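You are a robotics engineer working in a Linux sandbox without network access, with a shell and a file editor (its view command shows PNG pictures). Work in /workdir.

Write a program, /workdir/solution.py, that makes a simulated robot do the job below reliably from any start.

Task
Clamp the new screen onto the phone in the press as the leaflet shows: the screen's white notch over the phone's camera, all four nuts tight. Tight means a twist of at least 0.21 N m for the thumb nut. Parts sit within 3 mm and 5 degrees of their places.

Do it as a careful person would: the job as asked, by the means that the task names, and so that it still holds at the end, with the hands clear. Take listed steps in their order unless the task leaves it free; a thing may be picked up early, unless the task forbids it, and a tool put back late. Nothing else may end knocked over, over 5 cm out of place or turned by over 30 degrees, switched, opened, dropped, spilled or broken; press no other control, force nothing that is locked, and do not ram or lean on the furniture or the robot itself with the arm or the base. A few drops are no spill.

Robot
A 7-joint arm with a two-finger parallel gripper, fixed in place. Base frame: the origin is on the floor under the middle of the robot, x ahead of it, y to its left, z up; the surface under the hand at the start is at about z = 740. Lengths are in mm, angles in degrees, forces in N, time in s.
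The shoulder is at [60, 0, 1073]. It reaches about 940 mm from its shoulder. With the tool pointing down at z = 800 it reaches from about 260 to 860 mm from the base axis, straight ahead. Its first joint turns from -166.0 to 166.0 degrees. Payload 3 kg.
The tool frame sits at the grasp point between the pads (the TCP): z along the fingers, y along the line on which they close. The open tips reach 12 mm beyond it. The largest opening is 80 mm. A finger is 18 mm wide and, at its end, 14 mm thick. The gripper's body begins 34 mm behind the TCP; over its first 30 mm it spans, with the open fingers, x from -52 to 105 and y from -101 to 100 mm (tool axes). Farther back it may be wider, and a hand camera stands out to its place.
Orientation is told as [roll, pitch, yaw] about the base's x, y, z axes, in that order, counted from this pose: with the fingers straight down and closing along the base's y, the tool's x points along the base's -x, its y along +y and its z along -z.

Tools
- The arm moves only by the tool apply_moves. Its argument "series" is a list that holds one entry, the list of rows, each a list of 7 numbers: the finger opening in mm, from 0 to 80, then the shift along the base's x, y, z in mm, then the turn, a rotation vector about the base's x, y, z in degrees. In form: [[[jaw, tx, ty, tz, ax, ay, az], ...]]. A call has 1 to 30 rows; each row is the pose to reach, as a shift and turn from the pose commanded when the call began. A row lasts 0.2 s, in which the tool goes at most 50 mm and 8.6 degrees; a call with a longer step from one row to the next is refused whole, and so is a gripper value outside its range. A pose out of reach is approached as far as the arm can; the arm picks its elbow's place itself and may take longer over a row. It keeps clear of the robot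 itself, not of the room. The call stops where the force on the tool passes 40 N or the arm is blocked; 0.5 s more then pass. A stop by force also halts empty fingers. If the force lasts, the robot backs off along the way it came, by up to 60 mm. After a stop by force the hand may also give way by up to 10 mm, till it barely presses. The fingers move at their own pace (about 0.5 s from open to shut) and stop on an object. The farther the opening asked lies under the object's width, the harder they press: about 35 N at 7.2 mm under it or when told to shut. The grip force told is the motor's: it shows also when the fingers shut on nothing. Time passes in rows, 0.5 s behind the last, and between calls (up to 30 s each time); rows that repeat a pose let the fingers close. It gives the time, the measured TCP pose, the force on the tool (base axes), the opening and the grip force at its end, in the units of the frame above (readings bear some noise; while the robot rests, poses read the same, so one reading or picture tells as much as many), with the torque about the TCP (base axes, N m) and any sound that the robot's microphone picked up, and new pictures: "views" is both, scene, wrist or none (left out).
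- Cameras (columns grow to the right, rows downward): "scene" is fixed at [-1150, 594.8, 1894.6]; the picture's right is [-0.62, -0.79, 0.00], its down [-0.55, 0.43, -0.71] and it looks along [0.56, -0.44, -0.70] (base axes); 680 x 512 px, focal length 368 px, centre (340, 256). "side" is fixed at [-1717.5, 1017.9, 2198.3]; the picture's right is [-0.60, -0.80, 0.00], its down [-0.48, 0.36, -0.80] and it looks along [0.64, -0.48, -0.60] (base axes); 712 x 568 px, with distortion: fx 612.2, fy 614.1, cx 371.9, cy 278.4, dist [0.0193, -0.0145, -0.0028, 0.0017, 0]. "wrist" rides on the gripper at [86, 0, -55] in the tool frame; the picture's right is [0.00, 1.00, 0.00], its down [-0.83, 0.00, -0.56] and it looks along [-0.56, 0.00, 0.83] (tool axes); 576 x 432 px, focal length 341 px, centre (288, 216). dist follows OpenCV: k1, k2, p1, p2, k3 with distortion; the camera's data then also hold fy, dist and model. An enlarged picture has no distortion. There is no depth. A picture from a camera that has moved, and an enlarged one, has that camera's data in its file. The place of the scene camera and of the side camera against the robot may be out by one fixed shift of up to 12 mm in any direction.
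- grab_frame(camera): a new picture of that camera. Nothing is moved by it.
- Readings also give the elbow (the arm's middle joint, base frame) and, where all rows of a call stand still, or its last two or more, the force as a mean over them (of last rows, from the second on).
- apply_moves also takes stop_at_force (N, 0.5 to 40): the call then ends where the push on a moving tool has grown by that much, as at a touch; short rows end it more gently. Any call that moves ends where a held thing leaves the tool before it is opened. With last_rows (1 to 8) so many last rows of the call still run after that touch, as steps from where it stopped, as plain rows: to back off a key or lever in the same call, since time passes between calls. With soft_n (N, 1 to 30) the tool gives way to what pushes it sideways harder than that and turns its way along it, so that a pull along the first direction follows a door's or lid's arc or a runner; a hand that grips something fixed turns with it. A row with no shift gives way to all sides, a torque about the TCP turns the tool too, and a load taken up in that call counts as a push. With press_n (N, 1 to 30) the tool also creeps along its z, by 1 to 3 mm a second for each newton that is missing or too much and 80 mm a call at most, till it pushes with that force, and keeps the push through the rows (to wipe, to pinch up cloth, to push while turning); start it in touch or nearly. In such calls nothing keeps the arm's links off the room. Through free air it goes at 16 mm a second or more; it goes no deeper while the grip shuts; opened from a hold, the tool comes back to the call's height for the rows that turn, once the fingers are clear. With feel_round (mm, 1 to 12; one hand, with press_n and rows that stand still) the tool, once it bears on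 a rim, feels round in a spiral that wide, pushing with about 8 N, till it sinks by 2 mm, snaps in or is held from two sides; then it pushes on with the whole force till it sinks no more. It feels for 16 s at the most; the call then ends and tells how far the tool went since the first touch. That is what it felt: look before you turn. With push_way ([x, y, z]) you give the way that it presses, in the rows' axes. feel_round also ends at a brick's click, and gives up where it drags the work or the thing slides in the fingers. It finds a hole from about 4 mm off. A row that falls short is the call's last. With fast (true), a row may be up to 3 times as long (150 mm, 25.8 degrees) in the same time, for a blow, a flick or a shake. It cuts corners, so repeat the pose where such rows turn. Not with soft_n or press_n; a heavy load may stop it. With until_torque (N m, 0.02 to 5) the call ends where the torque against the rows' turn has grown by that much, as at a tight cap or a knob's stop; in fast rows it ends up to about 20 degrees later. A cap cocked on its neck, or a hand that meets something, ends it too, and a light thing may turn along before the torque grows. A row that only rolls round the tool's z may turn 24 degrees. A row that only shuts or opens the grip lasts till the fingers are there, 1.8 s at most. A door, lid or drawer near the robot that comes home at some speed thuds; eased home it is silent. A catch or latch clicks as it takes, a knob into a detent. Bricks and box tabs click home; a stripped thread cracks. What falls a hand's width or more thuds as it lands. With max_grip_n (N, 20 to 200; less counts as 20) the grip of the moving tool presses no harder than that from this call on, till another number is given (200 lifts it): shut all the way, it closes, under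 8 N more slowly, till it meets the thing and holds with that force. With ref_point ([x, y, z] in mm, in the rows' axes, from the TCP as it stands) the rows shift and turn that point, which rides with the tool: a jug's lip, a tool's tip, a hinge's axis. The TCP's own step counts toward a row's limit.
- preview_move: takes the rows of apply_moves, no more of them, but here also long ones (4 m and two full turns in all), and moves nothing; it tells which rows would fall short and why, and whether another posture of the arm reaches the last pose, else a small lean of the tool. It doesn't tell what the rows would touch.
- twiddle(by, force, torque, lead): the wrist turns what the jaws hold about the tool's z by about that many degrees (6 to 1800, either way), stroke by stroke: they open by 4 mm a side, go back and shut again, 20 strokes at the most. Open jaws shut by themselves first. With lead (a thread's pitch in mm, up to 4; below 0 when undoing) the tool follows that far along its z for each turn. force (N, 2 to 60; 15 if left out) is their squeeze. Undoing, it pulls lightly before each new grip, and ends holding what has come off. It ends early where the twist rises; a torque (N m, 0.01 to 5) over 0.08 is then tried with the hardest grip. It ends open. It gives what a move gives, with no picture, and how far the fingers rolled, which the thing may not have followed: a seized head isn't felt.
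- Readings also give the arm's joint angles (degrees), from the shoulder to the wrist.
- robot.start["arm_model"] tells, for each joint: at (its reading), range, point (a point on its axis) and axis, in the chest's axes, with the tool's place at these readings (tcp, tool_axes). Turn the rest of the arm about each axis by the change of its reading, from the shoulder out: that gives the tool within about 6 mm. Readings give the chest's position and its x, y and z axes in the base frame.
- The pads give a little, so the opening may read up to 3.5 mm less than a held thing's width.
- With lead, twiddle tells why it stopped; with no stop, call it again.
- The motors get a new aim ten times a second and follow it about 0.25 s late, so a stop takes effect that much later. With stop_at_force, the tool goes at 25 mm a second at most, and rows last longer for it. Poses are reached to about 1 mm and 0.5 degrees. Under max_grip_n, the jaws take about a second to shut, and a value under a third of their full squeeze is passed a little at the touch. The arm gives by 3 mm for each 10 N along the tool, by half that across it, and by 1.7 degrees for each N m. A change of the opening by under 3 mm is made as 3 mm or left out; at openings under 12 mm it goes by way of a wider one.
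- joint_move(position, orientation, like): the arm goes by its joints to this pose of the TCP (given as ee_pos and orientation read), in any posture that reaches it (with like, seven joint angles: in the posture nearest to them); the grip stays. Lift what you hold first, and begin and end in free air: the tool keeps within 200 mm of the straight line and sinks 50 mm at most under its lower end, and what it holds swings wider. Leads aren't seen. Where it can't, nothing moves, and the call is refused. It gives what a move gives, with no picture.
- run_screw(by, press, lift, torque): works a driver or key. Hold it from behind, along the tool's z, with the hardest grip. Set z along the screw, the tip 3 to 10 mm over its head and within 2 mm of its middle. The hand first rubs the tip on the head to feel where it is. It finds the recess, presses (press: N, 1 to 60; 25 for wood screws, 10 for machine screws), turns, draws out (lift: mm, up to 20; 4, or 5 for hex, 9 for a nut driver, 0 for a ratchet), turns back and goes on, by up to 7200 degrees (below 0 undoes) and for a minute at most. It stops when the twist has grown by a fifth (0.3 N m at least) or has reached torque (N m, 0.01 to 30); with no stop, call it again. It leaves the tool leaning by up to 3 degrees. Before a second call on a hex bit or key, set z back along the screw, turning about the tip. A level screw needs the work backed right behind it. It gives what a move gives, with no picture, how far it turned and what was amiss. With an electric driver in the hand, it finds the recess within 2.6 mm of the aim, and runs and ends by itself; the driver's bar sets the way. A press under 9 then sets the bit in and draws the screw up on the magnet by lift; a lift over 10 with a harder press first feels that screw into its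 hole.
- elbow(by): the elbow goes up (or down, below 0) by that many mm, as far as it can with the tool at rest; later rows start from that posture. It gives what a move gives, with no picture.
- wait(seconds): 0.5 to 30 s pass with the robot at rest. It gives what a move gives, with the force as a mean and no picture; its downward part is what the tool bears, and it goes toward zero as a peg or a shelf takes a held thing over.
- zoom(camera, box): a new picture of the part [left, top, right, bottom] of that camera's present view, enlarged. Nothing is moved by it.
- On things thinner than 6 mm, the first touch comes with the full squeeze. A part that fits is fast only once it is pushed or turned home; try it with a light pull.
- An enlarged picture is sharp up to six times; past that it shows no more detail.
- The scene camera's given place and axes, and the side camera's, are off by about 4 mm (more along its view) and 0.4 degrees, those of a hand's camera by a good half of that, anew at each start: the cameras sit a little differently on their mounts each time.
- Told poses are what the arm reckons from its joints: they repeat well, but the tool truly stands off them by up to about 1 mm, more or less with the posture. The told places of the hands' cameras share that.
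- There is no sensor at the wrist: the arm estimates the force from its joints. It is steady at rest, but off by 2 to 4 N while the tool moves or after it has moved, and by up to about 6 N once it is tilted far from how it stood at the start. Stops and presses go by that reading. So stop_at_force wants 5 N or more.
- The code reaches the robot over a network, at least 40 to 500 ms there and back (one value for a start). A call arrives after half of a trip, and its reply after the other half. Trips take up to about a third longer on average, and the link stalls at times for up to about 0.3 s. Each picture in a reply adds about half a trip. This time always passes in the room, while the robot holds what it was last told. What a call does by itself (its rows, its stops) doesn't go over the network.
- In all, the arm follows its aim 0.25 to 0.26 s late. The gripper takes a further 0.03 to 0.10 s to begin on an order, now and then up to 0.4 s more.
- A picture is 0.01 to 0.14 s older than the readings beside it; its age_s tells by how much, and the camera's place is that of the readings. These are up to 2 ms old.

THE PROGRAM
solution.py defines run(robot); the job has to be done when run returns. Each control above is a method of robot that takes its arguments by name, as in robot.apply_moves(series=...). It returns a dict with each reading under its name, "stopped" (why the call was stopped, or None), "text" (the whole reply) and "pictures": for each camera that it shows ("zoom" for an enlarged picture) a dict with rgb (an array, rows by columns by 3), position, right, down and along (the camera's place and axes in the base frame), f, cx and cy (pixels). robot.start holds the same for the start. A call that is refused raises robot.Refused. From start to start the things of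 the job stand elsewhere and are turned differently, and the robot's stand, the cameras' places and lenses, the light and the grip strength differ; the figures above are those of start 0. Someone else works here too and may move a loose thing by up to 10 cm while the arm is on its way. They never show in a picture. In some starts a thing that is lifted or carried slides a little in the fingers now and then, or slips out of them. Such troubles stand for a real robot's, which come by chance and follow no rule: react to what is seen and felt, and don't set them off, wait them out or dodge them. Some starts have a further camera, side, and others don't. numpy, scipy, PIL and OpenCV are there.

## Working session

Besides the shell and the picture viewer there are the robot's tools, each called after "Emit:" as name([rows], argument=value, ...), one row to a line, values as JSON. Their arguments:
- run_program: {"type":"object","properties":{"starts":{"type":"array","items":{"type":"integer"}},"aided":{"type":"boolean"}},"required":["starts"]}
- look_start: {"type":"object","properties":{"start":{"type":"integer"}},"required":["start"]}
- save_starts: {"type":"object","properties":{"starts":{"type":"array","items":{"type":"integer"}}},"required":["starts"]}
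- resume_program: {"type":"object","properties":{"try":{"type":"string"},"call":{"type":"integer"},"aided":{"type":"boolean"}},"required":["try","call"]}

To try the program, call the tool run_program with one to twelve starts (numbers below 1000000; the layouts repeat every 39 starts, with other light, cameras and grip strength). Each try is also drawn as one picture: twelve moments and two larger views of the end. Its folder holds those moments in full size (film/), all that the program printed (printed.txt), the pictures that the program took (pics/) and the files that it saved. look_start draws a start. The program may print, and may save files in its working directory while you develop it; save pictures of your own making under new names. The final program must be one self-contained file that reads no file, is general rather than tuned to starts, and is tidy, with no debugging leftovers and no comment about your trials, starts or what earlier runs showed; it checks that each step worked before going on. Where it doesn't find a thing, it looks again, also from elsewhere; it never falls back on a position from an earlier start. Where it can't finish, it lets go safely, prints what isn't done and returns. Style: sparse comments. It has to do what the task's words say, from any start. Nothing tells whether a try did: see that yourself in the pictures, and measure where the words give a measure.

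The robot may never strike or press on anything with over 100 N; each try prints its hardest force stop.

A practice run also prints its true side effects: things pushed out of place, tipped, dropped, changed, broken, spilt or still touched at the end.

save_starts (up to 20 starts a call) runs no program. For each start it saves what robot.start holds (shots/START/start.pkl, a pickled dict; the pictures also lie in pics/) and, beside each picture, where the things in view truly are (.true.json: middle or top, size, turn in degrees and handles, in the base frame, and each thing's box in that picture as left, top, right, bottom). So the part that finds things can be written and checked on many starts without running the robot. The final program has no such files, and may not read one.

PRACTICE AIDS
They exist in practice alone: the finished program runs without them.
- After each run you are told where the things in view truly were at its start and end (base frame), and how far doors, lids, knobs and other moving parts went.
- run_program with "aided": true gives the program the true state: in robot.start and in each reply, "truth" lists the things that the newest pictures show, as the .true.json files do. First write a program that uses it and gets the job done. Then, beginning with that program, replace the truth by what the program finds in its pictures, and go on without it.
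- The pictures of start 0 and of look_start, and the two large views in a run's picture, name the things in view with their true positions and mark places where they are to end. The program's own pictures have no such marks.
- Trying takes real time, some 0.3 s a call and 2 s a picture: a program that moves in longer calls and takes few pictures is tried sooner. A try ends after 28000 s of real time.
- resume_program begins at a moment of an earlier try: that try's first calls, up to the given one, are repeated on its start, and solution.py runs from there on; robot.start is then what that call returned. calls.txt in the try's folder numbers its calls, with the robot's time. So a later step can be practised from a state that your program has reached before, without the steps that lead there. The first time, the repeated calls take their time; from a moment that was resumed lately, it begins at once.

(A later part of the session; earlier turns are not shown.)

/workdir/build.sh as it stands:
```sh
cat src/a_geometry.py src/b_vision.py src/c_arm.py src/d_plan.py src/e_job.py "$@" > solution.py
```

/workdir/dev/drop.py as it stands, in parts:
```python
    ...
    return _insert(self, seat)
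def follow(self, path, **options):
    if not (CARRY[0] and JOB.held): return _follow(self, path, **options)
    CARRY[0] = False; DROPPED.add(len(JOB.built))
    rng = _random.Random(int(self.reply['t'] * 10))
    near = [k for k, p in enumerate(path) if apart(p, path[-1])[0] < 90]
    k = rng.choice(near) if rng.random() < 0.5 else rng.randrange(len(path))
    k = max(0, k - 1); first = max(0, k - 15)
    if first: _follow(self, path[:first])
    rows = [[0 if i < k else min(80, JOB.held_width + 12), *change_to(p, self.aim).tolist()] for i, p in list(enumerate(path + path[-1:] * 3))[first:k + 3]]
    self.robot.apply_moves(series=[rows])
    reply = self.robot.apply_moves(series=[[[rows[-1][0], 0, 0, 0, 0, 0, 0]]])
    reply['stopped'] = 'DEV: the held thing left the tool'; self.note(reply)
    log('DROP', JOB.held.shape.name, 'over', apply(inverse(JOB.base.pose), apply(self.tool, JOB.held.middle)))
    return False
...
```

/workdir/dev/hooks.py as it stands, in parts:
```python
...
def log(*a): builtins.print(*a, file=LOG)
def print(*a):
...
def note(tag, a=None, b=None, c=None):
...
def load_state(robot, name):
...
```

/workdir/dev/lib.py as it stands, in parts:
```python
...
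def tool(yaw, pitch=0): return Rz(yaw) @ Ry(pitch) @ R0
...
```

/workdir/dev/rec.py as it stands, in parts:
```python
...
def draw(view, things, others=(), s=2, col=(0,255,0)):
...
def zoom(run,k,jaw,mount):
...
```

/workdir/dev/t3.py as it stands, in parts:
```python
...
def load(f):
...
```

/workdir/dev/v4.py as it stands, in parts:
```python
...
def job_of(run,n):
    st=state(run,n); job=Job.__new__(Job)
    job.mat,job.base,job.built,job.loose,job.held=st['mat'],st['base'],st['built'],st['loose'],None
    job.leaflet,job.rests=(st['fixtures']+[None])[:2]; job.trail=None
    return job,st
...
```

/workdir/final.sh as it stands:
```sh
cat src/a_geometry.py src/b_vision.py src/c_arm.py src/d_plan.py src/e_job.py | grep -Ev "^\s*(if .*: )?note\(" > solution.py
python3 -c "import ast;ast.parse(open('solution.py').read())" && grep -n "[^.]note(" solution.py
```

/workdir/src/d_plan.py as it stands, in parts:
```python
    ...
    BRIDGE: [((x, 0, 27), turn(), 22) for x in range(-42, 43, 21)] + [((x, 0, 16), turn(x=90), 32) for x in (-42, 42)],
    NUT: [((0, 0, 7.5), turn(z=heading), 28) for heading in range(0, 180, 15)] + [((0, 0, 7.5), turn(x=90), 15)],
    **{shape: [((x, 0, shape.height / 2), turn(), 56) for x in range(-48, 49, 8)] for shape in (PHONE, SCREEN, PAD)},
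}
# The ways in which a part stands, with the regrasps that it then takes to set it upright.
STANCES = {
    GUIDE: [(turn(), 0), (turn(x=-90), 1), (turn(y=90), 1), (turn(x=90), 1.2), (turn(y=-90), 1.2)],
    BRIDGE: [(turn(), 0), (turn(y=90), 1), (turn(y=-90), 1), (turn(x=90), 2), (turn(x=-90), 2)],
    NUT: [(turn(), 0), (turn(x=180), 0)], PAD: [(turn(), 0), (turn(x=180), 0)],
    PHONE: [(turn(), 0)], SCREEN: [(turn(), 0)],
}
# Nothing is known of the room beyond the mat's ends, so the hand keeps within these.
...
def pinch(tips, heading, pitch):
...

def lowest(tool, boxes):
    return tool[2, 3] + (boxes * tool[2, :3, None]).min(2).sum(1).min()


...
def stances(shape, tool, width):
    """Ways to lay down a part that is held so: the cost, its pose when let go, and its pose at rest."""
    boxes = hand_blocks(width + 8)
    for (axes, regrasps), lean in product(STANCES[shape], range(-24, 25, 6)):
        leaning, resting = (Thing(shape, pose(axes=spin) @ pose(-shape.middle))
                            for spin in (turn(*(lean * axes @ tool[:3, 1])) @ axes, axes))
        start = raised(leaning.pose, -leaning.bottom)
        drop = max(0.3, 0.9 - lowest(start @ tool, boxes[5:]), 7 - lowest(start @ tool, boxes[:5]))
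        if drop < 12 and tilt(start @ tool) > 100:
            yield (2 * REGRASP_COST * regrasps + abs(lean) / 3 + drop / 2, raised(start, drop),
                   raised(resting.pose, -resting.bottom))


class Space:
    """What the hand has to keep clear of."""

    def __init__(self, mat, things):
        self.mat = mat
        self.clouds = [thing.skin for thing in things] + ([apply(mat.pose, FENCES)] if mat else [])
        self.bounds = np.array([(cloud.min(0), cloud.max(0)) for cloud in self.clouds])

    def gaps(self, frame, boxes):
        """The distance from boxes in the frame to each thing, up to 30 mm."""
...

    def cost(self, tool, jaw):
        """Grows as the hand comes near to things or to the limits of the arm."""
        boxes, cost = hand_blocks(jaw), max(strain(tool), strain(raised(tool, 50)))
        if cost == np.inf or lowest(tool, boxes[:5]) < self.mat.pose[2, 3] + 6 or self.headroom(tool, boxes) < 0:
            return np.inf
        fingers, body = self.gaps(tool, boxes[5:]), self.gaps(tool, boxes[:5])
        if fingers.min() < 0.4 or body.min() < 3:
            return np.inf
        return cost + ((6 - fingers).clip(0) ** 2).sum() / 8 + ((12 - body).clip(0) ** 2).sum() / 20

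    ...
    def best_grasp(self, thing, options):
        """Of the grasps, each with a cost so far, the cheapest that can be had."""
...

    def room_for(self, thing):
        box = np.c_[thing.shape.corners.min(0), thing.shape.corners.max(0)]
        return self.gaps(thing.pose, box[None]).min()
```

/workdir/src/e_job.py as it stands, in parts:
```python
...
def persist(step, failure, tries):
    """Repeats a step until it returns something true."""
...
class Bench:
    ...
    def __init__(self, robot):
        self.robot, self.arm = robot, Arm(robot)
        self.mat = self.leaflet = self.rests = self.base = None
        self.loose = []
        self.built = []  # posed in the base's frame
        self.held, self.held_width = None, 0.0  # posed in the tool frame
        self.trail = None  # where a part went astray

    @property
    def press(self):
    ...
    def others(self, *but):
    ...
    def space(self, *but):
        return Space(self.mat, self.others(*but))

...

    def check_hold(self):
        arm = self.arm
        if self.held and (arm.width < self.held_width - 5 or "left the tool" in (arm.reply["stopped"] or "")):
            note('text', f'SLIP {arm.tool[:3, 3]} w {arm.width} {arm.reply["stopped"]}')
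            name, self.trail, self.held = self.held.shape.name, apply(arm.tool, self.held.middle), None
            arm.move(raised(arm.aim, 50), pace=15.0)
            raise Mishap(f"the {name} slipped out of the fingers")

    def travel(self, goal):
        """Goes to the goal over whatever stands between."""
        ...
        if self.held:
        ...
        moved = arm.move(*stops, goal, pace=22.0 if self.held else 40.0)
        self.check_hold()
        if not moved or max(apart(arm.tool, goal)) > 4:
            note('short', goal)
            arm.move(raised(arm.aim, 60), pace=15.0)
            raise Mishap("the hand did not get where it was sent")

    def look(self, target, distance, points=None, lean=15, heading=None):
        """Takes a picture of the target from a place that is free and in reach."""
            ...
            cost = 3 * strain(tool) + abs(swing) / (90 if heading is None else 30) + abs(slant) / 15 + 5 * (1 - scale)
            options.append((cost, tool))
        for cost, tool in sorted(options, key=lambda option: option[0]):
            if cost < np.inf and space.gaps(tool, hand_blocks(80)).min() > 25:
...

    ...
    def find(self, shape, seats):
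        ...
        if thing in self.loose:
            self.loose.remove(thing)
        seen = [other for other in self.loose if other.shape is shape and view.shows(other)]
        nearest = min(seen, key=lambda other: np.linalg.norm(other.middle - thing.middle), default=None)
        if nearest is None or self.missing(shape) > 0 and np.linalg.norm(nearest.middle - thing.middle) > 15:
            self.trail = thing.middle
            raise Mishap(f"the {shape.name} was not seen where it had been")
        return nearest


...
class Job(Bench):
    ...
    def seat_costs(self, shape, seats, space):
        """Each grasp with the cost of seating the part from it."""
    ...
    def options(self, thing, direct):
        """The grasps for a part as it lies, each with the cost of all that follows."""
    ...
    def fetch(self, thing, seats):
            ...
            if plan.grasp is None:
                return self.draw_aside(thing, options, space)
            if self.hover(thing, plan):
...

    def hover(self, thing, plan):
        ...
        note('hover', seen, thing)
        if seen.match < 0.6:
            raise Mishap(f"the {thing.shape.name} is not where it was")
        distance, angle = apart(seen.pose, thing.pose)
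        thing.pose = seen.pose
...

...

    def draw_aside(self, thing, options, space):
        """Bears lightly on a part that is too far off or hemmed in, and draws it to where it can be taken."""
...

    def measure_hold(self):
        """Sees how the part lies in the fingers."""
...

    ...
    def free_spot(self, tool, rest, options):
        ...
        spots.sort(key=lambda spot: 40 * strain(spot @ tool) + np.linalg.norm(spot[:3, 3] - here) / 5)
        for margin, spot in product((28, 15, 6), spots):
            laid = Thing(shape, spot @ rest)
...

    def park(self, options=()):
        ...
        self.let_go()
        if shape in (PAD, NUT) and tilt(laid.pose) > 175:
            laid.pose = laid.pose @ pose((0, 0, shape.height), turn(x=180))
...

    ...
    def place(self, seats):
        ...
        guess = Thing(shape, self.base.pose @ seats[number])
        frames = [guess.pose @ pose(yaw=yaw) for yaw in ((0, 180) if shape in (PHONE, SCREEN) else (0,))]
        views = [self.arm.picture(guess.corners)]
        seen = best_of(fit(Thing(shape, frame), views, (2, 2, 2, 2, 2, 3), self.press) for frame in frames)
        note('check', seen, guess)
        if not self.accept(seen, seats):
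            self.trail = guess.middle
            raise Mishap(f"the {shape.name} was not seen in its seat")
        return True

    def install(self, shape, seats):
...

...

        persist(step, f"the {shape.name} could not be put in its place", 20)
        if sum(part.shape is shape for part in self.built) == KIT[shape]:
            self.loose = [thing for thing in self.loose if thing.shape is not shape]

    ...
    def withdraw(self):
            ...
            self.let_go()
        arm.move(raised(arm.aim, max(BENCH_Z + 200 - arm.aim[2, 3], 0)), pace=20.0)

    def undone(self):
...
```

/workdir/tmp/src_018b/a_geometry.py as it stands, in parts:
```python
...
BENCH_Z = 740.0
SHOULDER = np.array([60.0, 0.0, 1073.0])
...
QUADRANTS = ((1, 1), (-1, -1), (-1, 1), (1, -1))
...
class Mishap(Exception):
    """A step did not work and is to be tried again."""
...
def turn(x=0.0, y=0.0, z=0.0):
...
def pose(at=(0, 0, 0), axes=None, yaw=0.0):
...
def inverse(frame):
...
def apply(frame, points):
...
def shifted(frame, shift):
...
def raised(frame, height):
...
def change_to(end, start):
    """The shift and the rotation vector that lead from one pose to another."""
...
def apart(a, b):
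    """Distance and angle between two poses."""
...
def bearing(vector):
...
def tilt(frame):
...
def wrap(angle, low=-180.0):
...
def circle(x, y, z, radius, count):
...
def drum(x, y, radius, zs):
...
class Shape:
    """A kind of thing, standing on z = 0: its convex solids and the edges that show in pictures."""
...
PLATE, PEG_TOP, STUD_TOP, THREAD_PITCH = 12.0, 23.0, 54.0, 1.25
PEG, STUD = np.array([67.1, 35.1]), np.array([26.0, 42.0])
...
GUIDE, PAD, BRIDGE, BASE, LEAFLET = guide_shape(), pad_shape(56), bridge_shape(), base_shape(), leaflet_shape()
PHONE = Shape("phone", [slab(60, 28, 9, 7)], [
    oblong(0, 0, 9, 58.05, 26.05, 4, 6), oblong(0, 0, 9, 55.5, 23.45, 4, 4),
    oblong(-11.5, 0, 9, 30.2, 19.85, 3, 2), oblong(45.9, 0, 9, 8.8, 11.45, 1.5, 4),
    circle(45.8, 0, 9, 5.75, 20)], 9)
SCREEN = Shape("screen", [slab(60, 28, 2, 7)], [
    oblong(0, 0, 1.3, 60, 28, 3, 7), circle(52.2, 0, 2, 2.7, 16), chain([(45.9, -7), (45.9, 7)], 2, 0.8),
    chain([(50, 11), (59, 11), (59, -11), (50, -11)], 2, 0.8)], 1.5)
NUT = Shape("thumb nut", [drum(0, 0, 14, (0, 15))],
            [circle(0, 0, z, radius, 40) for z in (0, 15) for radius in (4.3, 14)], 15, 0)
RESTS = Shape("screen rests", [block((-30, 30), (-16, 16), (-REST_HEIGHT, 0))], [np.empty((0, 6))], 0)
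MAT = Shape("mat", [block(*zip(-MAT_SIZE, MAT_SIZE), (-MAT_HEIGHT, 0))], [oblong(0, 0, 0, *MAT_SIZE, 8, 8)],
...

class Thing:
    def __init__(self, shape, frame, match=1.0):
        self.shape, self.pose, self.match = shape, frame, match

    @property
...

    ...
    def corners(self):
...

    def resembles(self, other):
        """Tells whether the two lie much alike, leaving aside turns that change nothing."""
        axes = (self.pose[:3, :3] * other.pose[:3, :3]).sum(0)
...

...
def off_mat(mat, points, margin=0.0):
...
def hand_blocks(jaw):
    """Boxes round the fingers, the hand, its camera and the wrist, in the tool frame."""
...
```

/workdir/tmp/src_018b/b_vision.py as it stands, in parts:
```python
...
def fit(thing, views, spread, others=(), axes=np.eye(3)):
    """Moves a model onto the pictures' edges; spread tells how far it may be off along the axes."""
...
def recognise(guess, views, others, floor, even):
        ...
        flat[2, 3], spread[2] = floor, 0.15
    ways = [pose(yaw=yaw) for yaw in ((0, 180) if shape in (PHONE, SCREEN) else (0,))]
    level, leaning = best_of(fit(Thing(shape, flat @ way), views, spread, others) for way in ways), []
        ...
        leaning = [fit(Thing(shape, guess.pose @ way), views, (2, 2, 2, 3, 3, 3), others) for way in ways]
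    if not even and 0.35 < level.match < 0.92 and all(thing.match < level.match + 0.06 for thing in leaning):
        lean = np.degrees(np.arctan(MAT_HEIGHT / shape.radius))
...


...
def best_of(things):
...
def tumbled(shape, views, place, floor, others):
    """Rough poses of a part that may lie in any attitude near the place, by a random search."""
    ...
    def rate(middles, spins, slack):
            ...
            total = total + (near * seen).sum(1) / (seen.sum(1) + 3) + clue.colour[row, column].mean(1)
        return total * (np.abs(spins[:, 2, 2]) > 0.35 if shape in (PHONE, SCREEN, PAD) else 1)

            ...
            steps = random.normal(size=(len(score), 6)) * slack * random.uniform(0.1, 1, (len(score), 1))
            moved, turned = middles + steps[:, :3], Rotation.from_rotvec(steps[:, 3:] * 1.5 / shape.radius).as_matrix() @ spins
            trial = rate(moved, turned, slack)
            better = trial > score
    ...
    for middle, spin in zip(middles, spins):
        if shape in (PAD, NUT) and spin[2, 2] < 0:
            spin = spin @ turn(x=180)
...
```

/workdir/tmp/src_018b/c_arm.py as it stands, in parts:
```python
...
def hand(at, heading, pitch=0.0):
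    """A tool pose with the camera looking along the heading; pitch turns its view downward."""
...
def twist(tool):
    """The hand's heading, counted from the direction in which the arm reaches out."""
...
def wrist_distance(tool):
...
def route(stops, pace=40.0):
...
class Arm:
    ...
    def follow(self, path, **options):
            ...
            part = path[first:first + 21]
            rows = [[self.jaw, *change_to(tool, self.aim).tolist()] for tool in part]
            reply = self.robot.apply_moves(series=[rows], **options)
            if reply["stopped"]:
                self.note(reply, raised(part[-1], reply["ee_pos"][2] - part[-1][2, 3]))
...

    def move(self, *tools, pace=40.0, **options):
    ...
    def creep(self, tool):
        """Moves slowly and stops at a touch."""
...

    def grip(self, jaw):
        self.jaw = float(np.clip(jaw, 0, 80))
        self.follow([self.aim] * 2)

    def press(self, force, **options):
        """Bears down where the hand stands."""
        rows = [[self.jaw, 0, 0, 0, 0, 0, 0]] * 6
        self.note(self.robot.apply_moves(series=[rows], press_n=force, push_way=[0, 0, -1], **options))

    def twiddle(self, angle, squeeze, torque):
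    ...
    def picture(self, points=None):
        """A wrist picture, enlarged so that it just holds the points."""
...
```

View /workdir/tmp/m.png

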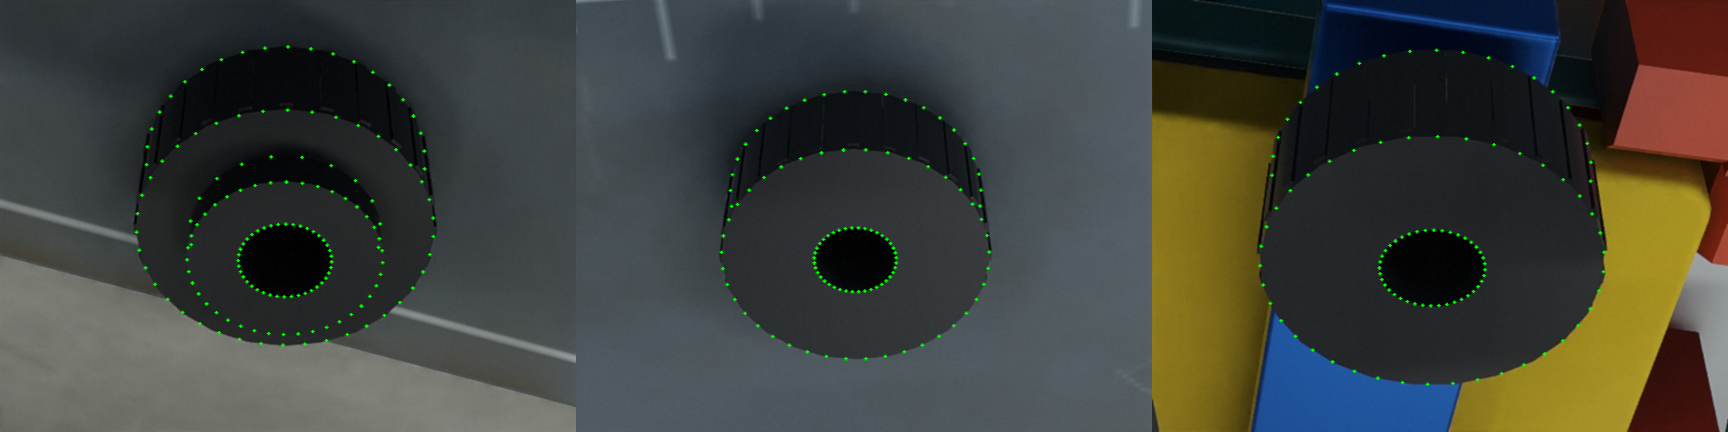

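```bash
cd /workdir && grep -B2 -A1 " 1115.3 s\| 1066.8 s" runs/022_start4/calls.txt; grep "short" runs/022_start4/log.txt | cut -c1-120; grep -c . runs/022_start4/calls.txt; python3 - <<'EOF'
import pickle
s=pickle.load(open('shots/4/start.pkl','rb')); print(s['joint angles'], s['ee_pos']); print([j['range'] for j in s['arm_model']['joints']] if 'joints' in s['arm_model'] else s['arm_model'].keys())
EOF
cat > dev/h8.py <<'EOF'

def run(robot):
    job = load_state(robot, '/workdir/runs/022_start4/stuck7.pkl'); arm = job.arm; arm.jaw = 0.0
    P = builtins.print
    def show(tag): P(tag, arm.reply['t'], arm.tool[:3, 3], arm.reply['orientation'], arm.reply['joint angles'], arm.reply['elbow'], (arm.reply['stopped'] or '')[:175])
    show('start')
    goal = shifted(arm.aim, (15.59, 38.08, -16.96))
    P(robot.preview_move(series=[[[0, 15.6, 38, -17, 0, 0, -3]]])['text'][:600])
    arm.move(raised(arm.aim, 80)); show('up')
    t = arm.tool; out = bearing(t[:3, 3] - SHOULDER)
    r = robot.joint_move(position=arm.reply['ee_pos'], orientation=arm.reply['orientation'], like=[out, 0, 0, 120, 0, 60, 0]); arm.note(r); show('jm'); P(r['text'][-300:])
    arm.move(raised(goal, 20)); show('goal')
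EOF
sh build.sh dev/hooks.py dev/h8.py
```

```text
416 1057.8 s apply_moves
417 1059.6 s apply_moves
418 1066.8 s apply_moves
419 1068.8 s apply_moves
--
435 1108.0 s apply_moves
436 1109.8 s apply_moves
437 1115.3 s apply_moves
438 1117.3 s apply_moves
1066.8   short: off [-3.61  4.93 43.5 ] [29.93  0.11 29.79] F [-0.2, 1.4, 0.0] w 21.9 20.0 q7 14.2 
1072.5   short: off [-21.82  23.45  97.4 ] [26.82 -0.67 26.33] F [-0.1, 2.4, -0.2] w 21.9 20.2 q7 10.9 
1115.3   short: off [-15.59 -38.08  16.96] [-0.13  0.17  3.04] F [-0.3, 0.4, -0.2] w 21.3 19.6 q7 43.4 
1120.9   short: off [-13.39 -34.18  68.26] [ 0.4  -0.1   2.54] F [0.2, 1.2, -0.6] w 21.3 20.2 q7 41.8 
1126.8   short: off [-10.09 -27.48 101.36] [0.27 0.08 2.04] F [0.6, 0.8, -0.7] w 21.3 20.0 q7 38.1 
1132.7   short: off [ -6.59 -21.88 127.06] [ 0.45 -0.01  1.14] F [-0.3, 0.3, -0.9] w 21.3 20.1 q7 34.1 
1138.5   short: off [ -4.09 -17.18 146.26] [ 0.4  -0.1   1.24] F [0.7, 0.8, -0.2] w 21.3 20.0 q7 33.4 
1144.6   short: off [ -3.19 -14.18 160.16] [ 0.31 -0.06  0.64] F [0.3, 1.6, 0.0] w 21.3 19.9 q7 31.1 
1150.5   short: off [ -0.39 -11.68 171.56] [ 0.62 -0.34  0.04] F [0.6, 1.2, 0.2] w 21.3 19.8 q7 30.8 
1156.5   short: off [  1.61  -8.98 180.76] [ 0.84 -0.56  0.04] F [-0.3, 0.6, -0.5] w 21.3 19.9 q7 30.5 
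1162.2   short: off [  2.01  -7.28 188.76] [ 0.88 -0.48 -0.06] F [0.5, 0.6, 0.0] w 21.3 20.2 q7 26.5 
461
[78.3, -28.6, 0.3, 146.5, 0.2, 62.0, 78.5] [135.8, 379.9, 1075.9]
dict_keys(['at', 'range', 'point', 'axis', 'slides', 'tcp', 'tool_axes'])
```

Emit:
resume_program(try="022_start4", call=437, aided=true)

```text
start 4: the program ran to its end; ended at 1124 s after 4 calls; force stops 0; side effects: sp bridge0 is still touched; picture: runs/023_start4/film.png
truly, at the start (base frame, mm): press base middle [308.0, 515.0, 773.0], turned 152.0 degrees; corner guide middle [-79.0, 628.0, 756.0], turned -53.0 degrees; corner guide middle [49.0, 660.0, 756.0], turned -42.0 degrees; corner guide middle [89.0, 720.0, 756.0], turned -34.0 degrees; corner guide middle [7.0, 709.0, 756.0], turned -19.0 degrees; screenless phone middle [205.0, 693.0, 750.0], turned -41.0 degrees; new screen middle [131.0, 619.0, 755.0], turned -45.0 degrees; rubber press pad middle [593.0, 349.0, 751.0], turned 93.0 degrees; clamp bridge middle [243.0, 334.0, 762.0], turned -11.0 degrees; clamp bridge middle [633.0, 241.0, 762.0], turned -29.0 degrees; thumb nut middle [499.0, 83.0, 753.0], turned -159.0 degrees; thumb nut middle [512.0, 178.0, 753.0], turned -7.0 degrees; thumb nut middle [542.0, 259.0, 753.0], turned 104.0 degrees; thumb nut middle [431.0, 169.0, 753.0], turned -39.0 degrees; grey work mat middle [283.0, 467.0, 747.0], turned -45.0 degrees
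truly, at the end (base frame, mm): press base middle [308.0, 515.0, 773.0], turned 152.0 degrees; corner guide middle [240.0, 519.0, 768.0], turned 154.0 degrees; corner guide middle [267.0, 570.0, 768.0], turned 62.0 degrees; corner guide middle [375.0, 512.0, 768.0], turned -28.0 degrees; corner guide middle [347.0, 462.0, 768.0], turned -118.0 degrees; screenless phone middle [307.0, 516.0, 762.0], turned -28.0 degrees; new screen middle [309.0, 515.0, 768.0], turned -28.0 degrees; rubber press pad middle [308.0, 516.0, 774.0], turned 152.0 degrees; clamp bridge middle [332.0, 503.0, 845.0], turned 155.0 degrees; clamp bridge middle [633.0, 241.0, 762.0], turned -29.0 degrees; thumb nut middle [499.0, 83.0, 753.0], turned -159.0 degrees; thumb nut middle [542.0, 259.0, 753.0], turned 104.0 degrees; grey work mat middle [283.0, 467.0, 747.0], turned -45.0 degrees; screen press leaflet middle [471.0, 708.0, 873.0], turned -42.0 degrees
start 1115.3 [316.1 464.4 867.2] [0.0, 0.3, 64.9] [163.9, -87.7, -90.7, 124.4, -88.3, 88.4, 43.4] [385.9, -8.0, 1085.0] 
would fall short: row 1 (row 1: joint 1 at its end (1 is at the shoulder); short by 43.0 mm and 3.0 degrees; another posture of the arm reaches the last pose)
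up 1117.4 [316.2 464.6 948.4] [0.1, 0.2, 65.0] [163.5, -80.1, -83.2, 123.2, -77.8, 90.3, 42.4] [380.0, -9.0, 1137.0] 
jm 1121.9 [316.2 464.5 948.6] [0.1, 0.0, 65.1] [61.6, 6.6, -0.5, 129.9, 0.2, 43.5, -4.1] [117.1, 103.9, 1376.9] 
ion: [0.1, 0.0, 65.1]
force: [-0.5, 0.9, -1.7]
torque: [-0.14, -0.05, 0.01]
gripper_width: 21.3
grasp_force: 19.8
joint angles: [61.6, 6.6, -0.5, 129.9, 0.2, 43.5, -4.1]
elbow: [117.1, 103.9, 1376.9]
chest position: [-0.1, -0.0, 1073.2]
chest axes: [[1.0, 0.0, 0.0], [0.0, 1.0, 0.0], [0.0, 0.0, 1.0]]
goal 1123.7 [332.1 502.6 869.9] [0.0, 0.3, 65.1] [61.3, 21.1, 0.3, 122.6, -0.1, 36.7, -3.4] [151.0, 168.0, 1338.0]
```

```bash
cd /workdir && python3 - <<'EOF'
import pickle
s=pickle.load(open('shots/4/start.pkl','rb')); print(s['arm_model']['range'])
EOF
```

```text
[[-164.0, 164.0], [-99.0, 99.0], [-164.0, 164.0], [6.0, 174.0], [-164.0, 164.0], [-33.0, 179.0], [-209.0, 119.0]]
```

```bash
cd /workdir && cat > dev/h8.py <<'EOF'

def run(robot):
    job = load_state(robot, '/workdir/runs/022_start4/stuck7.pkl'); arm = job.arm; arm.jaw = 0.0
    P = builtins.print
    def show(tag): P(tag, arm.reply['t'], arm.tool[:3, 3], arm.reply['orientation'], arm.reply['joint angles'], arm.reply['elbow'], (arm.reply['stopped'] or '')[:175])
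    P(robot.preview_move(series=[[[0, 0, 0, 10, 0, 0, 0]]]))
    P(robot.preview_move(series=[[[0, 0, 0, 10, 0, 0, 0], [0, 15.6, 38, -17, 0, 0, -3], [0, 30, 70, -17, 0, 0, -3]]]))
    for k in range(2):
        r = robot.elbow(by=400); arm.note(r); show('elbow'); P(r['text'].split('\n')[-1][:200])
    P(robot.preview_move(series=[[[0, 15.6, 38, -17, 0, 0, -3]]])['text'])
    P(robot.preview_move(series=[[[0, 100 * k, 100 * k, 0, 0, 0, 0] for k in (1, 1.5, 2, 2.5, 3)]])['text'])
    P(robot.preview_move(series=[[[0, 0, 0, 0, 0, 0, wrap(-k)] for k in range(15, 300, 15)]])['text'][:400])
    P(robot.preview_move(series=[[[0, -30 * k, -45 * k, 0, 0, 0, 0] for k in range(1, 8)]])['text'][:400])
EOF
sh build.sh dev/hooks.py dev/h8.py
python3 - <<'EOF'
import re,glob
for f in sorted(glob.glob('runs/01[489]_*/log.txt')+glob.glob('runs/022_*/log.txt')):
    for l in open(f):
        m=re.match(r'(\S+) PLAN (.*) cost',l)
        if m: s=m.group(2).split()[-1]
        m=re.match(r'(\S+)\s+gripped',l)
        if m: t=float(m.group(1))
        m=re.match(r'(\S+) SLIP \[(.*?)\]',l)
        if m and 'DEV' not in l: print(f.split('/')[1],s,round(float(m.group(1))-t,1),m.group(2).split()[2],end=' | ')
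EOF
```

```text
018_start1 screen 5.9 825.8 | 018_start13 phone 4.9 812.6 | 018_start13 phone 9.8 808.1 | 018_start15 guide 6.4 831.9 | 018_start2 phone 7.2 838.5 | 018_start23 bridge 1.3 795. | 018_start23 nut 5.9 803.6 | 019_start0 nut 1.5 775.6 | 019_start1 guide 4.1 792.9 | 019_start1 nut 5.0 793.4 | 019_start2 bridge 4.2 834.5 | 022_start4 bridge 6.3 833.4 | 
```

Emit:
resume_program(try="022_start4", call=437, aided=true)

```text
start 4: the program ran to its end; ended at 1121 s after 8 calls; force stops 0; side effects: sp bridge0 is still touched; picture: runs/024_start4/film.png
truly, at the start (base frame, mm): press base middle [308.0, 515.0, 773.0], turned 152.0 degrees; corner guide middle [-79.0, 628.0, 756.0], turned -53.0 degrees; corner guide middle [49.0, 660.0, 756.0], turned -42.0 degrees; corner guide middle [89.0, 720.0, 756.0], turned -34.0 degrees; corner guide middle [7.0, 709.0, 756.0], turned -19.0 degrees; screenless phone middle [205.0, 693.0, 750.0], turned -41.0 degrees; new screen middle [131.0, 619.0, 755.0], turned -45.0 degrees; rubber press pad middle [593.0, 349.0, 751.0], turned 93.0 degrees; clamp bridge middle [243.0, 334.0, 762.0], turned -11.0 degrees; clamp bridge middle [633.0, 241.0, 762.0], turned -29.0 degrees; thumb nut middle [499.0, 83.0, 753.0], turned -159.0 degrees; thumb nut middle [512.0, 178.0, 753.0], turned -7.0 degrees; thumb nut middle [542.0, 259.0, 753.0], turned 104.0 degrees; thumb nut middle [431.0, 169.0, 753.0], turned -39.0 degrees; grey work mat middle [283.0, 467.0, 747.0], turned -45.0 degrees
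truly, at the end (base frame, mm): press base middle [308.0, 515.0, 773.0], turned 152.0 degrees; corner guide middle [240.0, 519.0, 768.0], turned 154.0 degrees; corner guide middle [267.0, 570.0, 768.0], turned 62.0 degrees; corner guide middle [375.0, 512.0, 768.0], turned -28.0 degrees; corner guide middle [347.0, 462.0, 768.0], turned -118.0 degrees; screenless phone middle [307.0, 516.0, 762.0], turned -28.0 degrees; new screen middle [309.0, 515.0, 768.0], turned -28.0 degrees; rubber press pad middle [308.0, 516.0, 774.0], turned 152.0 degrees; clamp bridge middle [316.0, 466.0, 848.0], turned 155.0 degrees; clamp bridge middle [633.0, 241.0, 762.0], turned -29.0 degrees; thumb nut middle [499.0, 83.0, 753.0], turned -159.0 degrees; grey work mat middle [283.0, 467.0, 747.0], turned -45.0 degrees; screen press leaflet middle [471.0, 708.0, 873.0], turned -42.0 degrees
w': 154.0, 'tilt': 0, 'foot_top_z': [758.0, 778.0]}, {'name': 'corner guide', 'centre': [267.0, 570.0, 768.0], 'size': [26.0, 26.0, 20.0], 'yaw': 62.0, 'tilt': 0, 'foot_top_z': [758.0, 778.0]}, {'name': 'corner guide', 'centre': [375.0, 512.0, 768.0], 'size': [26.0, 26.0, 20.0], 'yaw': -28.0, 'tilt': 0, 'foot_top_z': [758.0, 778.0]}, {'name': 'corner guide', 'centre': [347.0, 462.0, 768.0], 'size': [26.0, 26.0, 20.0], 'yaw': -118.0, 'tilt': 0, 'foot_top_z': [758.0, 778.0]}, {'name': 'screenless phone', 'centre': [307.0, 516.0, 762.0], 'size': [120.0, 56.0, 9.0], 'yaw': -28.0, 'tilt': 0, 'foot_top_z': [758.0, 767.0]}, {'name': 'rubber press pad', 'centre': [308.0, 516.0, 774.0], 'size': [120.0, 56.0, 10.0], 'yaw': 152.0, 'tilt': 0, 'foot_top_z': [769.0, 779.0]}, {'name': 'clamp bridge', 'centre': [316.0, 466.0, 848.0], 'size': [22.0, 104.0, 32.0], 'yaw': 155.0, 'tilt': 1, 'foot_top_z': [831.0, 864.0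]}, {'name': 'thumb nut', 'centre': [499.0, 83.0, 753.0], 'size': [28.0, 28.0, 15.0], 'yaw': -159.0, 'tilt': 0, 'foot_top_z': [746.0, 761.0]}, {'name': 'grey work mat', 'centre': [283.0, 467.0, 747.0], 'size': [858.0, 349.0, 14.0], 'yaw': -45.0, 'tilt': 0, 'foot_top_z': [740.0, 754.0]}, {'name': 'screen press leaflet', 'centre': [471.0, 708.0, 873.0], 'size': [420.0, 193.0, 265.0], 'yaw': -42.0, 'tilt': 0, 'foot_top_z': [740.0, 1005.0]}], 'pictures': {}}
elbow 1117.6 [316.1 464.2 867.7] [0.0, 0.0, 64.9] [163.7, -86.1, -91.2, 124.7, -87.5, 86.8, 43.5] [385.9, -8.9, 1092.9] 
chest axes: [[1.0, 0.0, 0.0], [0.0, 1.0, 0.0], [0.0, 0.0, 1.0]]
elbow 1118.9 [316.2 464.3 867.8] [0.0, 0.0, 64.9] [163.7, -86.1, -91.2, 124.7, -87.5, 86.8, 43.5] [385.9, -8.9, 1092.9] 
chest axes: [[1.0, 0.0, 0.0], [0.0, 1.0, 0.0], [0.0, 0.0, 1.0]]
would fall short: row 1 (row 1: joint 1 at its end (1 is at the shoulder); short by 43.0 mm and 3.0 degrees; another posture of the arm reaches the last pose)
would fall short: row 1, 2, 3, 4, 5 (row 1: joint 1 at its end (1 is at the shoulder); short by 140.0 mm and 0.0 degrees; no clear posture reaches the last pose from here)
would fall short: row 6, 7, 8, 9, 10, 11, 12, 13 (row 6: joint 1, 7 at its end (1 is at the shoulder); short by 1.0 mm and 15.0 degrees; another posture of the arm reaches the last pose)
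would fall short: row 4, 5, 6, 7 (row 4: the arm would meet the robot's body; short by 10.0 mm and 0.0 degrees; no clear posture reaches the last pose from here; it does with the tool turned by [-14.0, -5.0, 0.0] degrees about the base axes)
```

```bash
cd /workdir && cp -r src tmp/src_022 && python3 - <<'EOF'
def sub(f, a, b):
    s=open(f).read(); assert s.count(a)==1, (f, a, s.count(a)); open(f,'w').write(s.replace(a,b))
def between(f, a, b, new):
    s=open(f).read(); i=s.index(a); j=s.index(b,i); open(f,'w').write(s[:i]+new+s[j:])
A,B,C,D,E=(f'src/{n}.py' for n in ('a_geometry','b_vision','c_arm','d_plan','e_job'))
sub(A, '''NUT = Shape("thumb nut", [drum(0, 0, 14, (0, 15))],
            [circle(0, 0, z, radius, 40) for z in (0, 15) for radius in (4.3, 14)], 15, 0)
''','''NUT = Shape("thumb nut", [drum(0, 0, 14, (4, 15)), drum(0, 0, 9, (0, 4))],
            [circle(0, 0, z, radius, 40) for z, radius in ((15, 4.3), (15, 14), (4, 14), (0, 9), (0, 4.3))], 15, 0)
''')
sub(A, '''

class Thing:
''','''SLABS = (PHONE, SCREEN, PAD)
# The other pose in which a part looks much the same.
REVERSED = {PHONE: pose(yaw=180), SCREEN: pose(yaw=180), NUT: pose((0, 0, NUT.height), turn(x=180)),
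            GUIDE: pose((0, 0, GUIDE.height), turn(x=180), 90)}


class Thing:
''')
sub(A, '''    def resembles(self, other):
''','''    def either_way(self):
        return [self] + [Thing(self.shape, self.pose @ way) for shape, way in REVERSED.items() if shape is self.shape]

    def resembles(self, other):
''')
between(B, '    ways = [pose(yaw=yaw) for yaw in ((0, 180)', '    if not even and 0.35', '''    level = best_of(fit(way, views, spread, others) for way in Thing(shape, flat).either_way())
    leaning = [fit(way, views, (2, 2, 2, 3, 3, 3), others) for way in guess.either_way() if tilt(guess.pose) > 2]
''')
sub(B, "if shape in (PHONE, SCREEN, PAD) else 1)", "if shape in SLABS else 1)")
sub(B, "if shape in (PAD, NUT) and spin[2, 2] < 0:", "if shape is PAD and spin[2, 2] < 0:")
sub(B, '''            moved, turned = middles + steps[:, :3], Rotation.from_rotvec(steps[:, 3:] * 1.5 / shape.radius).as_matrix() @ spins
''','''            moved = middles + steps[:, :3]
            turned = Rotation.from_rotvec(steps[:, 3:] * 1.5 / shape.radius).as_matrix() @ spins
''')
sub(C, '''    def follow(self, path, **options):
''','''    def rows(self, path):
        return [[[self.jaw, *change_to(tool, self.aim).tolist()] for tool in path]]

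    def can_follow(self, path):
        samples = path[::-1][::len(path) // 30 + 1][::-1]
        return "would fall short: row" not in self.robot.preview_move(series=self.rows(samples))["text"]

    def follow(self, path, **options):
''')
sub(C, '''            rows = [[self.jaw, *change_to(tool, self.aim).tolist()] for tool in part]
            reply = self.robot.apply_moves(series=[rows], **options)
''','''            reply = self.robot.apply_moves(series=self.rows(part), **options)
''')
sub(C, '''    def grip(self, jaw):
''','''    def rise(self, z):
        self.move(raised(self.aim, max(z - self.aim[2, 3], 0)), pace=20.0)

    @property
    def wound_up(self):
        return abs(self.reply["joint angles"][2]) > 50

    def unwind(self, z):
        """Rises to the height and brings the elbow back over the arm."""
        self.rise(z)
        out, angle = bearing(self.tool[:3, 3] - SHOULDER), np.clip(twist(self.tool), -60, 150)
        try:
            self.note(self.robot.joint_move(position=self.reply["ee_pos"], orientation=[0, 0, float(wrap(out + angle))],
                                            like=[float(out), 0, 0, 120, 0, 60, float(-angle)]))
        except self.robot.Refused:
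            print("The arm could not change its posture.")

    def grip(self, jaw):
''')
sub(C, '''        rows = [[self.jaw, 0, 0, 0, 0, 0, 0]] * 6
        self.note(self.robot.apply_moves(series=[rows], press_n=force, push_way=[0, 0, -1], **options))
''','''        self.note(self.robot.apply_moves(series=self.rows([self.aim] * 6), press_n=force, push_way=[0, 0, -1], **options))
''')
sub(D, '''    NUT: [((0, 0, 7.5), turn(z=heading), 28) for heading in range(0, 180, 15)] + [((0, 0, 7.5), turn(x=90), 15)],
    **{shape: [((x, 0, shape.height / 2), turn(), 56) for x in range(-48, 49, 8)] for shape in (PHONE, SCREEN, PAD)},
''','''    NUT: [((0, 0, 9.5), turn(z=heading), 28) for heading in range(0, 180, 15)] + [((0, 0, 7.5), turn(x=90), 15)],
    **{shape: [((x, 0, shape.height / 2), turn(), 56) for x in range(-48, 49, 8)] for shape in SLABS},
''')
sub(D, '''    NUT: [(turn(), 0), (turn(x=180), 0)], PAD: [(turn(), 0), (turn(x=180), 0)],
    PHONE: [(turn(), 0)], SCREEN: [(turn(), 0)],
''','''    NUT: [(turn(), 0)] + [(turn(x=90) @ turn(z=heading), 1) for heading in range(0, 360, 15)],
    PHONE: [(turn(), 0)], SCREEN: [(turn(), 0)], PAD: [(turn(), 0), (turn(x=180), 0)],
''')
sub(D, '''    for (axes, regrasps), lean in product(STANCES[shape], range(-24, 25, 6)):
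''','''    level = [(axes, regrasps) for axes, regrasps in STANCES[shape] if abs(axes[2] @ tool[:3, 1]) < 0.3]
    for (axes, regrasps), lean in product(level, range(-24, 25, 6)):
''')
between(D, '    def __init__(self, mat, things):', '        self.clouds =', '''    def __init__(self, mat, things, failures=()):
        self.mat, self.failures = mat, failures
''')
sub(D, '''    def cost(self, tool, jaw):
''','''    def doubt(self, tool):
        """A cost for poses like those at which something has gone wrong before."""
        distances = [apart(tool, failure) for failure in self.failures]
        return sum(10 * (distance < 60 and angle < 14) + 2 * (distance < 15) for distance, angle in distances)

    def cost(self, tool, jaw):
''')
sub(D, '''        return cost + ((6 - fingers)''', '''        return cost + self.doubt(tool) + ((6 - fingers)''')
between(D, '    def room_for(self, thing):', "        return self.gaps(thing.pose, box[None]).min()", '''    def room_for(self, thing):
        """The distance from a part's core to the nearest thing: 2 mm where they touch."""
        box = np.c_[thing.shape.corners.min(0) + 2, np.maximum(thing.shape.corners.max(0) - 2, 10)]
''')
sub(D, '''def lowest(tool, boxes):
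''','''def pushes(thing, way, floor):
    """Poses of the shut fingers behind a part for pushing it that way, from low to high."""
    if thing.shape in SLABS and abs(way @ thing.pose[:3, 2]) > 0.3 * np.sin(np.radians(tilt(thing.pose))) + 0.05:
        return []
    skin, found = thing.skin - thing.middle, []
    for z in np.arange(max(floor + 2, thing.bottom), thing.middle[2] + 4, 3) - thing.middle[2]:
        ahead = skin[(np.abs(np.cross(way, skin)[:, 2]) < 14) & (skin[:, 2] > z + 2)] @ way
        if len(ahead):
            tips = thing.middle + (ahead.min() - 14) * way + (0, 0, z)
            found += [pinch(tips, bearing(way) + flip, 0) for flip in (0, 180)]
    return found


def draws(thing):
    """Poses of the shut fingers on top of a part."""
    top, skin = apply(thing.pose, np.mean([solid.mean(0) for solid in thing.shape.solids], 0)), thing.skin
    top[2] = skin[np.linalg.norm((skin - top)[:, :2], axis=1) < 10, 2].max()
    return [pinch(top, bearing(SHOULDER - top) + flip, pitch) for flip, pitch in product((0, 90, 180), range(-40, 41, 8))]


def lowest(tool, boxes):
''')
sub(E, '''        self.trail = None  # where a part went astray
''','''        self.trail = None  # where a part went astray
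        self.failures = []  # tool poses that did not work out for the part in hand
''')
sub(E, "return Space(self.mat, self.others(*but))", "return Space(self.mat, self.others(*but), self.failures)")
between(E, '    def travel(self, goal):', '    def look(', '''    def paths_to(self, goal):
        """Paths that pass just over whatever stands between: the straight one first, then detours."""
        arm, space, floor = self.arm, self.space(), self.mat.pose[2, 3]
        boxes, pace = hand_blocks(max(arm.jaw, arm.width)), 22.0 if self.held else 30.0
        if self.held:
            boxes = np.vstack([boxes, [np.c_[self.held.corners.min(0), self.held.corners.max(0) + (0, 0, 4)]]])

        def clear(tool, margin):
            return min(lowest(tool, boxes) - floor, space.gaps(tool, boxes).min()) > margin

        straight = between(arm.aim, goal, pace)
        middle = straight[len(straight) // 2]
        for margin, detour in product((7, 2), (0, 70, -70, 160, -160)):
            aside = shifted(middle, turn(z=bearing(middle[:3, 3] - SHOULDER)) @ (detour, 0, 0))
            path = [arm.aim] + (route([arm.aim, aside, goal], pace) if detour else straight)
            needs = [next((lift for lift in range(0, 300, 4) if clear(raised(tool, lift), margin)), np.inf)
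                     for tool in path]
            if max(needs) < np.inf:
                rows = np.arange(len(path))
                lifts = (needs - 12 * (np.abs(rows - rows[:, None]) - 1).clip(0)).max(1)
                path = [raised(tool, lift) for tool, lift in zip(path, lifts)]
                yield between(arm.aim, path[0], 15.0) + path[1:] + between(path[-1], goal, 15.0)

    def travel(self, goal):
        arm, high = self.arm, self.mat.pose[2, 3] + 250
        path = None if arm.wound_up and not self.held else next(filter(arm.can_follow, self.paths_to(goal)), None)
        if path is None and abs(arm.reply["joint angles"][2]) > 20:
            note('text', f'UNWIND {arm.reply["joint angles"]}')
            arm.unwind(high)
            self.check_hold()
            path = next(filter(arm.can_follow, self.paths_to(goal)), None)
        arrived = path is not None and arm.follow(path) and max(apart(arm.tool, goal)) < 4
        self.check_hold()
        if not arrived:
            note('short' if path else 'nopath', goal)
            self.failures.append(goal)
            if path:
                arm.move(raised(arm.aim, 40), pace=15.0)
            raise Mishap("the hand could not get where it was sent")

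''')
sub(E, "            options.append((cost, tool))\n", "            options.append((cost + space.doubt(tool), tool))\n")
sub(E, '''        if seen.match < 0.6:
            raise Mishap(f"the {thing.shape.name} is not where it was")
''','''        if seen.match < 0.6:
            self.lose(thing, f"the {thing.shape.name} is not where it was")
''')
sub(E, '''        self.loose.remove(thing)
        self.trail = thing.middle
        raise Mishap(f"the fingers did not get hold of the {thing.shape.name}")
''','''        self.failures.append(tool)
        self.lose(thing, f"the fingers did not get hold of the {thing.shape.name}")
''')
sub(E, '''    def check_hold(self):
''','''    def lose(self, thing, reason):
        """Forgets a loose part, to be searched for where it was."""
        self.loose, self.trail = [other for other in self.loose if other is not thing], thing.middle
        raise Mishap(reason)

    def check_hold(self):
''')
sub(E, '''            self.trail = thing.middle
            raise Mishap(f"the {shape.name} was not seen where it had been")
''','''            self.lose(thing, f"the {shape.name} was not seen where it had been")
''')
sub(E, '''            self.trail = guess.middle
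            raise Mishap(f"the {shape.name} was not seen in its seat")
''','''            self.lose(guess, f"the {shape.name} was not seen in its seat")
''')
between(E, '    def draw_aside(', '    def measure_hold(', '''    def ways_aside(self, thing, options, space):
        """Strokes that move a part to where it may be taken: the cost, the tool's first pose, the shift, on top or not."""
        room, inward = space.room_for(thing), bearing(SHOULDER - thing.middle)
        leaning = room < 4 and tilt(thing.pose) > 12
        far = wrist_distance(hand(thing.middle, 0)) > 670
        on_top = min(draws(thing), key=lambda tool: space.cost(tool, 0) + (180 - tilt(tool)) / 10)
        for swing in range(0, 360, 15 if leaning else 30):
            way = turn(z=inward + swing) @ (1, 0, 0)
            behind = min(pushes(thing, way, self.mat.pose[2, 3]) if room < 4 else [], default=None,
                         key=lambda tool: space.cost(tool, 0) + space.cost(shifted(tool, 30 * way), 0) + tool[2, 3] / 3)
            tools = [(on_top, True)] + [(behind, False)] * (behind is not None)
            for length in range(10, 91, 10):
                moved = Thing(thing.shape, shifted(thing.pose, length * way))
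                tools = [(tool, top) for tool, top in tools if space.cost(shifted(tool, length * way), 0) < np.inf]
                if not tools or room > 0.5 and space.room_for(moved) < max(min(room, 8) - 1.5, 0.3):
                    break
                gain = (space.room_for(moved) - room + 0.4 * far * length * np.cos(np.radians(swing))
                        + 0.2 * leaning * (np.linalg.norm(moved.middle - self.base.middle)
                                           - np.linalg.norm(thing.middle - self.base.middle)))
                lagging = Thing(thing.shape, shifted(thing.pose, (length - 7) * way))
                cost = min(100 - gain, np.inf if leaning else space.best_grasp(lagging, options).cost + length / 80)
                cost += 3 * off_mat(self.mat, moved.corners).any()
                for tool, top in tools:
                    yield cost + space.cost(tool, 0) + 30 * (top and leaning), tool, length * way, top

    def move_aside(self, thing, options, space):
        """Draws or pushes a part that is too far off, hemmed in or leaning steeply."""
        arm = self.arm
        cost, tool, shift, on_top = min(self.ways_aside(thing, options, space), key=lambda way: way[0],
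                                        default=[np.inf] * 4)
        if cost == np.inf:
            self.lose(thing, f"there is no way to take the {thing.shape.name}")
        note('text', f'ASIDE {shift} top {on_top} tilt {tilt(tool):.0f} cost {cost:.1f} at {tool[:3, 3]}')
        arm.jaw = 0.0
        self.travel(raised(tool, 30))
        self.failures.append(tool)
        if on_top:
            arm.move(raised(tool, 2), pace=5.0, stop_at_force=9)
            arm.press(8)
            arm.move(shifted(arm.aim, shift), pace=4.0, press_n=8, push_way=[0, 0, -1])
        elif arm.creep(tool):
            arm.move(shifted(tool, shift * (1 + 5 / np.linalg.norm(shift))), pace=4.0, stop_at_force=8)
        note('drawn', shifted(tool, shift))
        arm.move(raised(arm.aim, 45), pace=10.0)
        thing.pose = shifted(thing.pose, shift)

''')
sub(E, "self.draw_aside(thing, options, space)", "self.move_aside(thing, options, space)")
sub(E, "product((28, 15, 6), spots)", "product((28, 16, 8), spots)")
sub(E, "if shape in (PAD, NUT) and tilt(laid.pose) > 175:", "if shape is PAD and tilt(laid.pose) > 175:")
sub(E, '''            self.check_hold()
            raise Mishap(f"the {shape.name} did not go in")
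''','''            self.check_hold()
            self.failures.append(goal)
            raise Mishap(f"the {shape.name} did not go in")
''')
sub(E, '''        frames = [guess.pose @ pose(yaw=yaw) for yaw in ((0, 180) if shape in (PHONE, SCREEN) else (0,))]
        views = [self.arm.picture(guess.corners)]
        seen = best_of(fit(Thing(shape, frame), views, (2, 2, 2, 2, 2, 3), self.press) for frame in frames)
''','''        views = [self.arm.picture(guess.corners)]
        seen = best_of(fit(way, views, (2, 2, 2, 2, 2, 3), self.press) for way in guess.either_way())
''')
sub(E, '''        persist(step, f"the {shape.name} could not be put in its place", 20)
''','''        persist(step, f"the {shape.name} could not be put in its place", 30)
        self.failures.clear()
''')
sub(E, "        arm.move(raised(arm.aim, max(BENCH_Z + 200 - arm.aim[2, 3], 0)), pace=20.0)\n", "        arm.rise(BENCH_Z + 200)\n")
EOF
sed -i "s/job.trail=None/job.trail=None; job.failures=[]/" dev/v4.py
cat > dev/v5.py <<'EOF'
__name__='x'
exec(open('dev/v4.py').read())
def nz(run,t):
    calls=[l.split() for l in open(f'runs/{run}/calls.txt')]
    return sum(1 for c in calls if c[-1]=='zoom' and float(c[1])<=t)
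for run,n,shape,t,place in (('022_start3',6,PAD,596.0,(445,-20,850)),('022_start7',4,PHONE,477.3,(347,557,840))):
    job,st=job_of(run,n); k=nz(run,t)
    V=[zoom(run,i,80,st['mount']) for i in (k-2,k-1,k)]
    job.loose=[x for x in job.loose if x.shape is not shape]
    g=best_of(fit(x,V,(2,2,2,3,3,3)) for x in tumbled(shape,V,np.array(place),746.8,job.others()))
    space=job.space(); print(g.middle,g.match,apply(inverse(job.base.pose),g.middle),job.base.pose[:3,:3].T@g.pose[:3,2],space.room_for(g))
    t0=time.time(); W=sorted(job.ways_aside(g,[],space),key=lambda w:w[0]); print(time.time()-t0)
    for w in W[:40:8]: print(round(w[0],1),apply(inverse(job.base.pose),w[1][:3,3]),job.base.pose[:3,:3].T@w[2],w[3])
    cv2.imwrite(f'tmp/a{n}.png',np.hstack([draw(v,[g],s=1) for v in V]))
cv2.imwrite('tmp/m.png',cv2.resize(np.vstack([cv2.imread('tmp/a6.png'),cv2.imread('tmp/a4.png')]),None,fx=.8,fy=.8,interpolation=3))
job,st=job_of('022_start6',10); space=job.space()
seats=[pose((*STUD * way, STUD_TOP - 3), yaw=yaw) for yaw in range(0, 360, 40) for way in QUADRANTS]
for nm,fr in (('flipped',pose((496.7,610.4,762.2),turn(x=180))),('rim',pose((496.7,560.4,761.2),turn(x=90)@turn(z=7),20))):
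    g=Thing(NUT,fr); t0=time.time(); p=space.best_grasp(g,job.options(g,job.seat_costs(NUT,seats,space)))
    w=min(stances(NUT,p.grasp.tool,p.grasp.width),key=lambda x:x[0])
    print(nm,round(time.time()-t0,1),p.cost,tilt(g.pose@p.grasp.tool),w[0],tilt(w[1]),tilt(w[2]),Thing(NUT,w[1]).bottom,tilt(w[1]@p.grasp.tool))
EOF
python3 dev/v5.py
```

```text
[406.84 -67.64 768.47] 0.9183673469387755 [ 88.37 -62.99  20.68] [-0.04 -0.67  0.74] 1.208840250118783
0.9504857063293457
83.5 [ 88.37 -62.99  47.56] [ 80.36 -40.53   0.  ] True
94.8 [ 88.37 -62.99  47.56] [ 53.57 -27.02   0.  ] True
103.5 [ 88.37 -62.99  47.56] [ 16.44 -25.09   0.  ] True
110.4 [ 88.37 -62.99  47.56] [ 15.65 -47.49   0.  ] True
114.7 [ 88.37 -62.99  47.56] [ -6.12 -29.37   0.  ] True
[330.27 595.86 768.24] 0.9979338842975206 [-84.84  73.82  20.4 ] [-0.62  0.19  0.76] 1.8773404189846588
1.0034592151641846
61.2 [-99.16  -0.61  31.21] [15.11 78.56  0.  ] False
88.9 [-84.85  73.82  46.68] [-5.74 79.79  0.  ] True
92.4 [-84.85  73.82  46.68] [-28.04  41.4   -0.  ] True
96.5 [-84.85  73.82  46.68] [-22.43  33.12  -0.  ] True
99.9 [-51.71 142.11  13.21] [-4.37 -9.   -0.  ] False
flipped 6.1 42.9715874937289 171.00000000000003 29.233852615683844 114.0 89.99999999999999 6.467705231367692 123.00000000000001
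rim 5.2 19.977305343481916 151.9253664747436 6.15 17.999999999999986 0.0 0.2999999999999994 135.0
```

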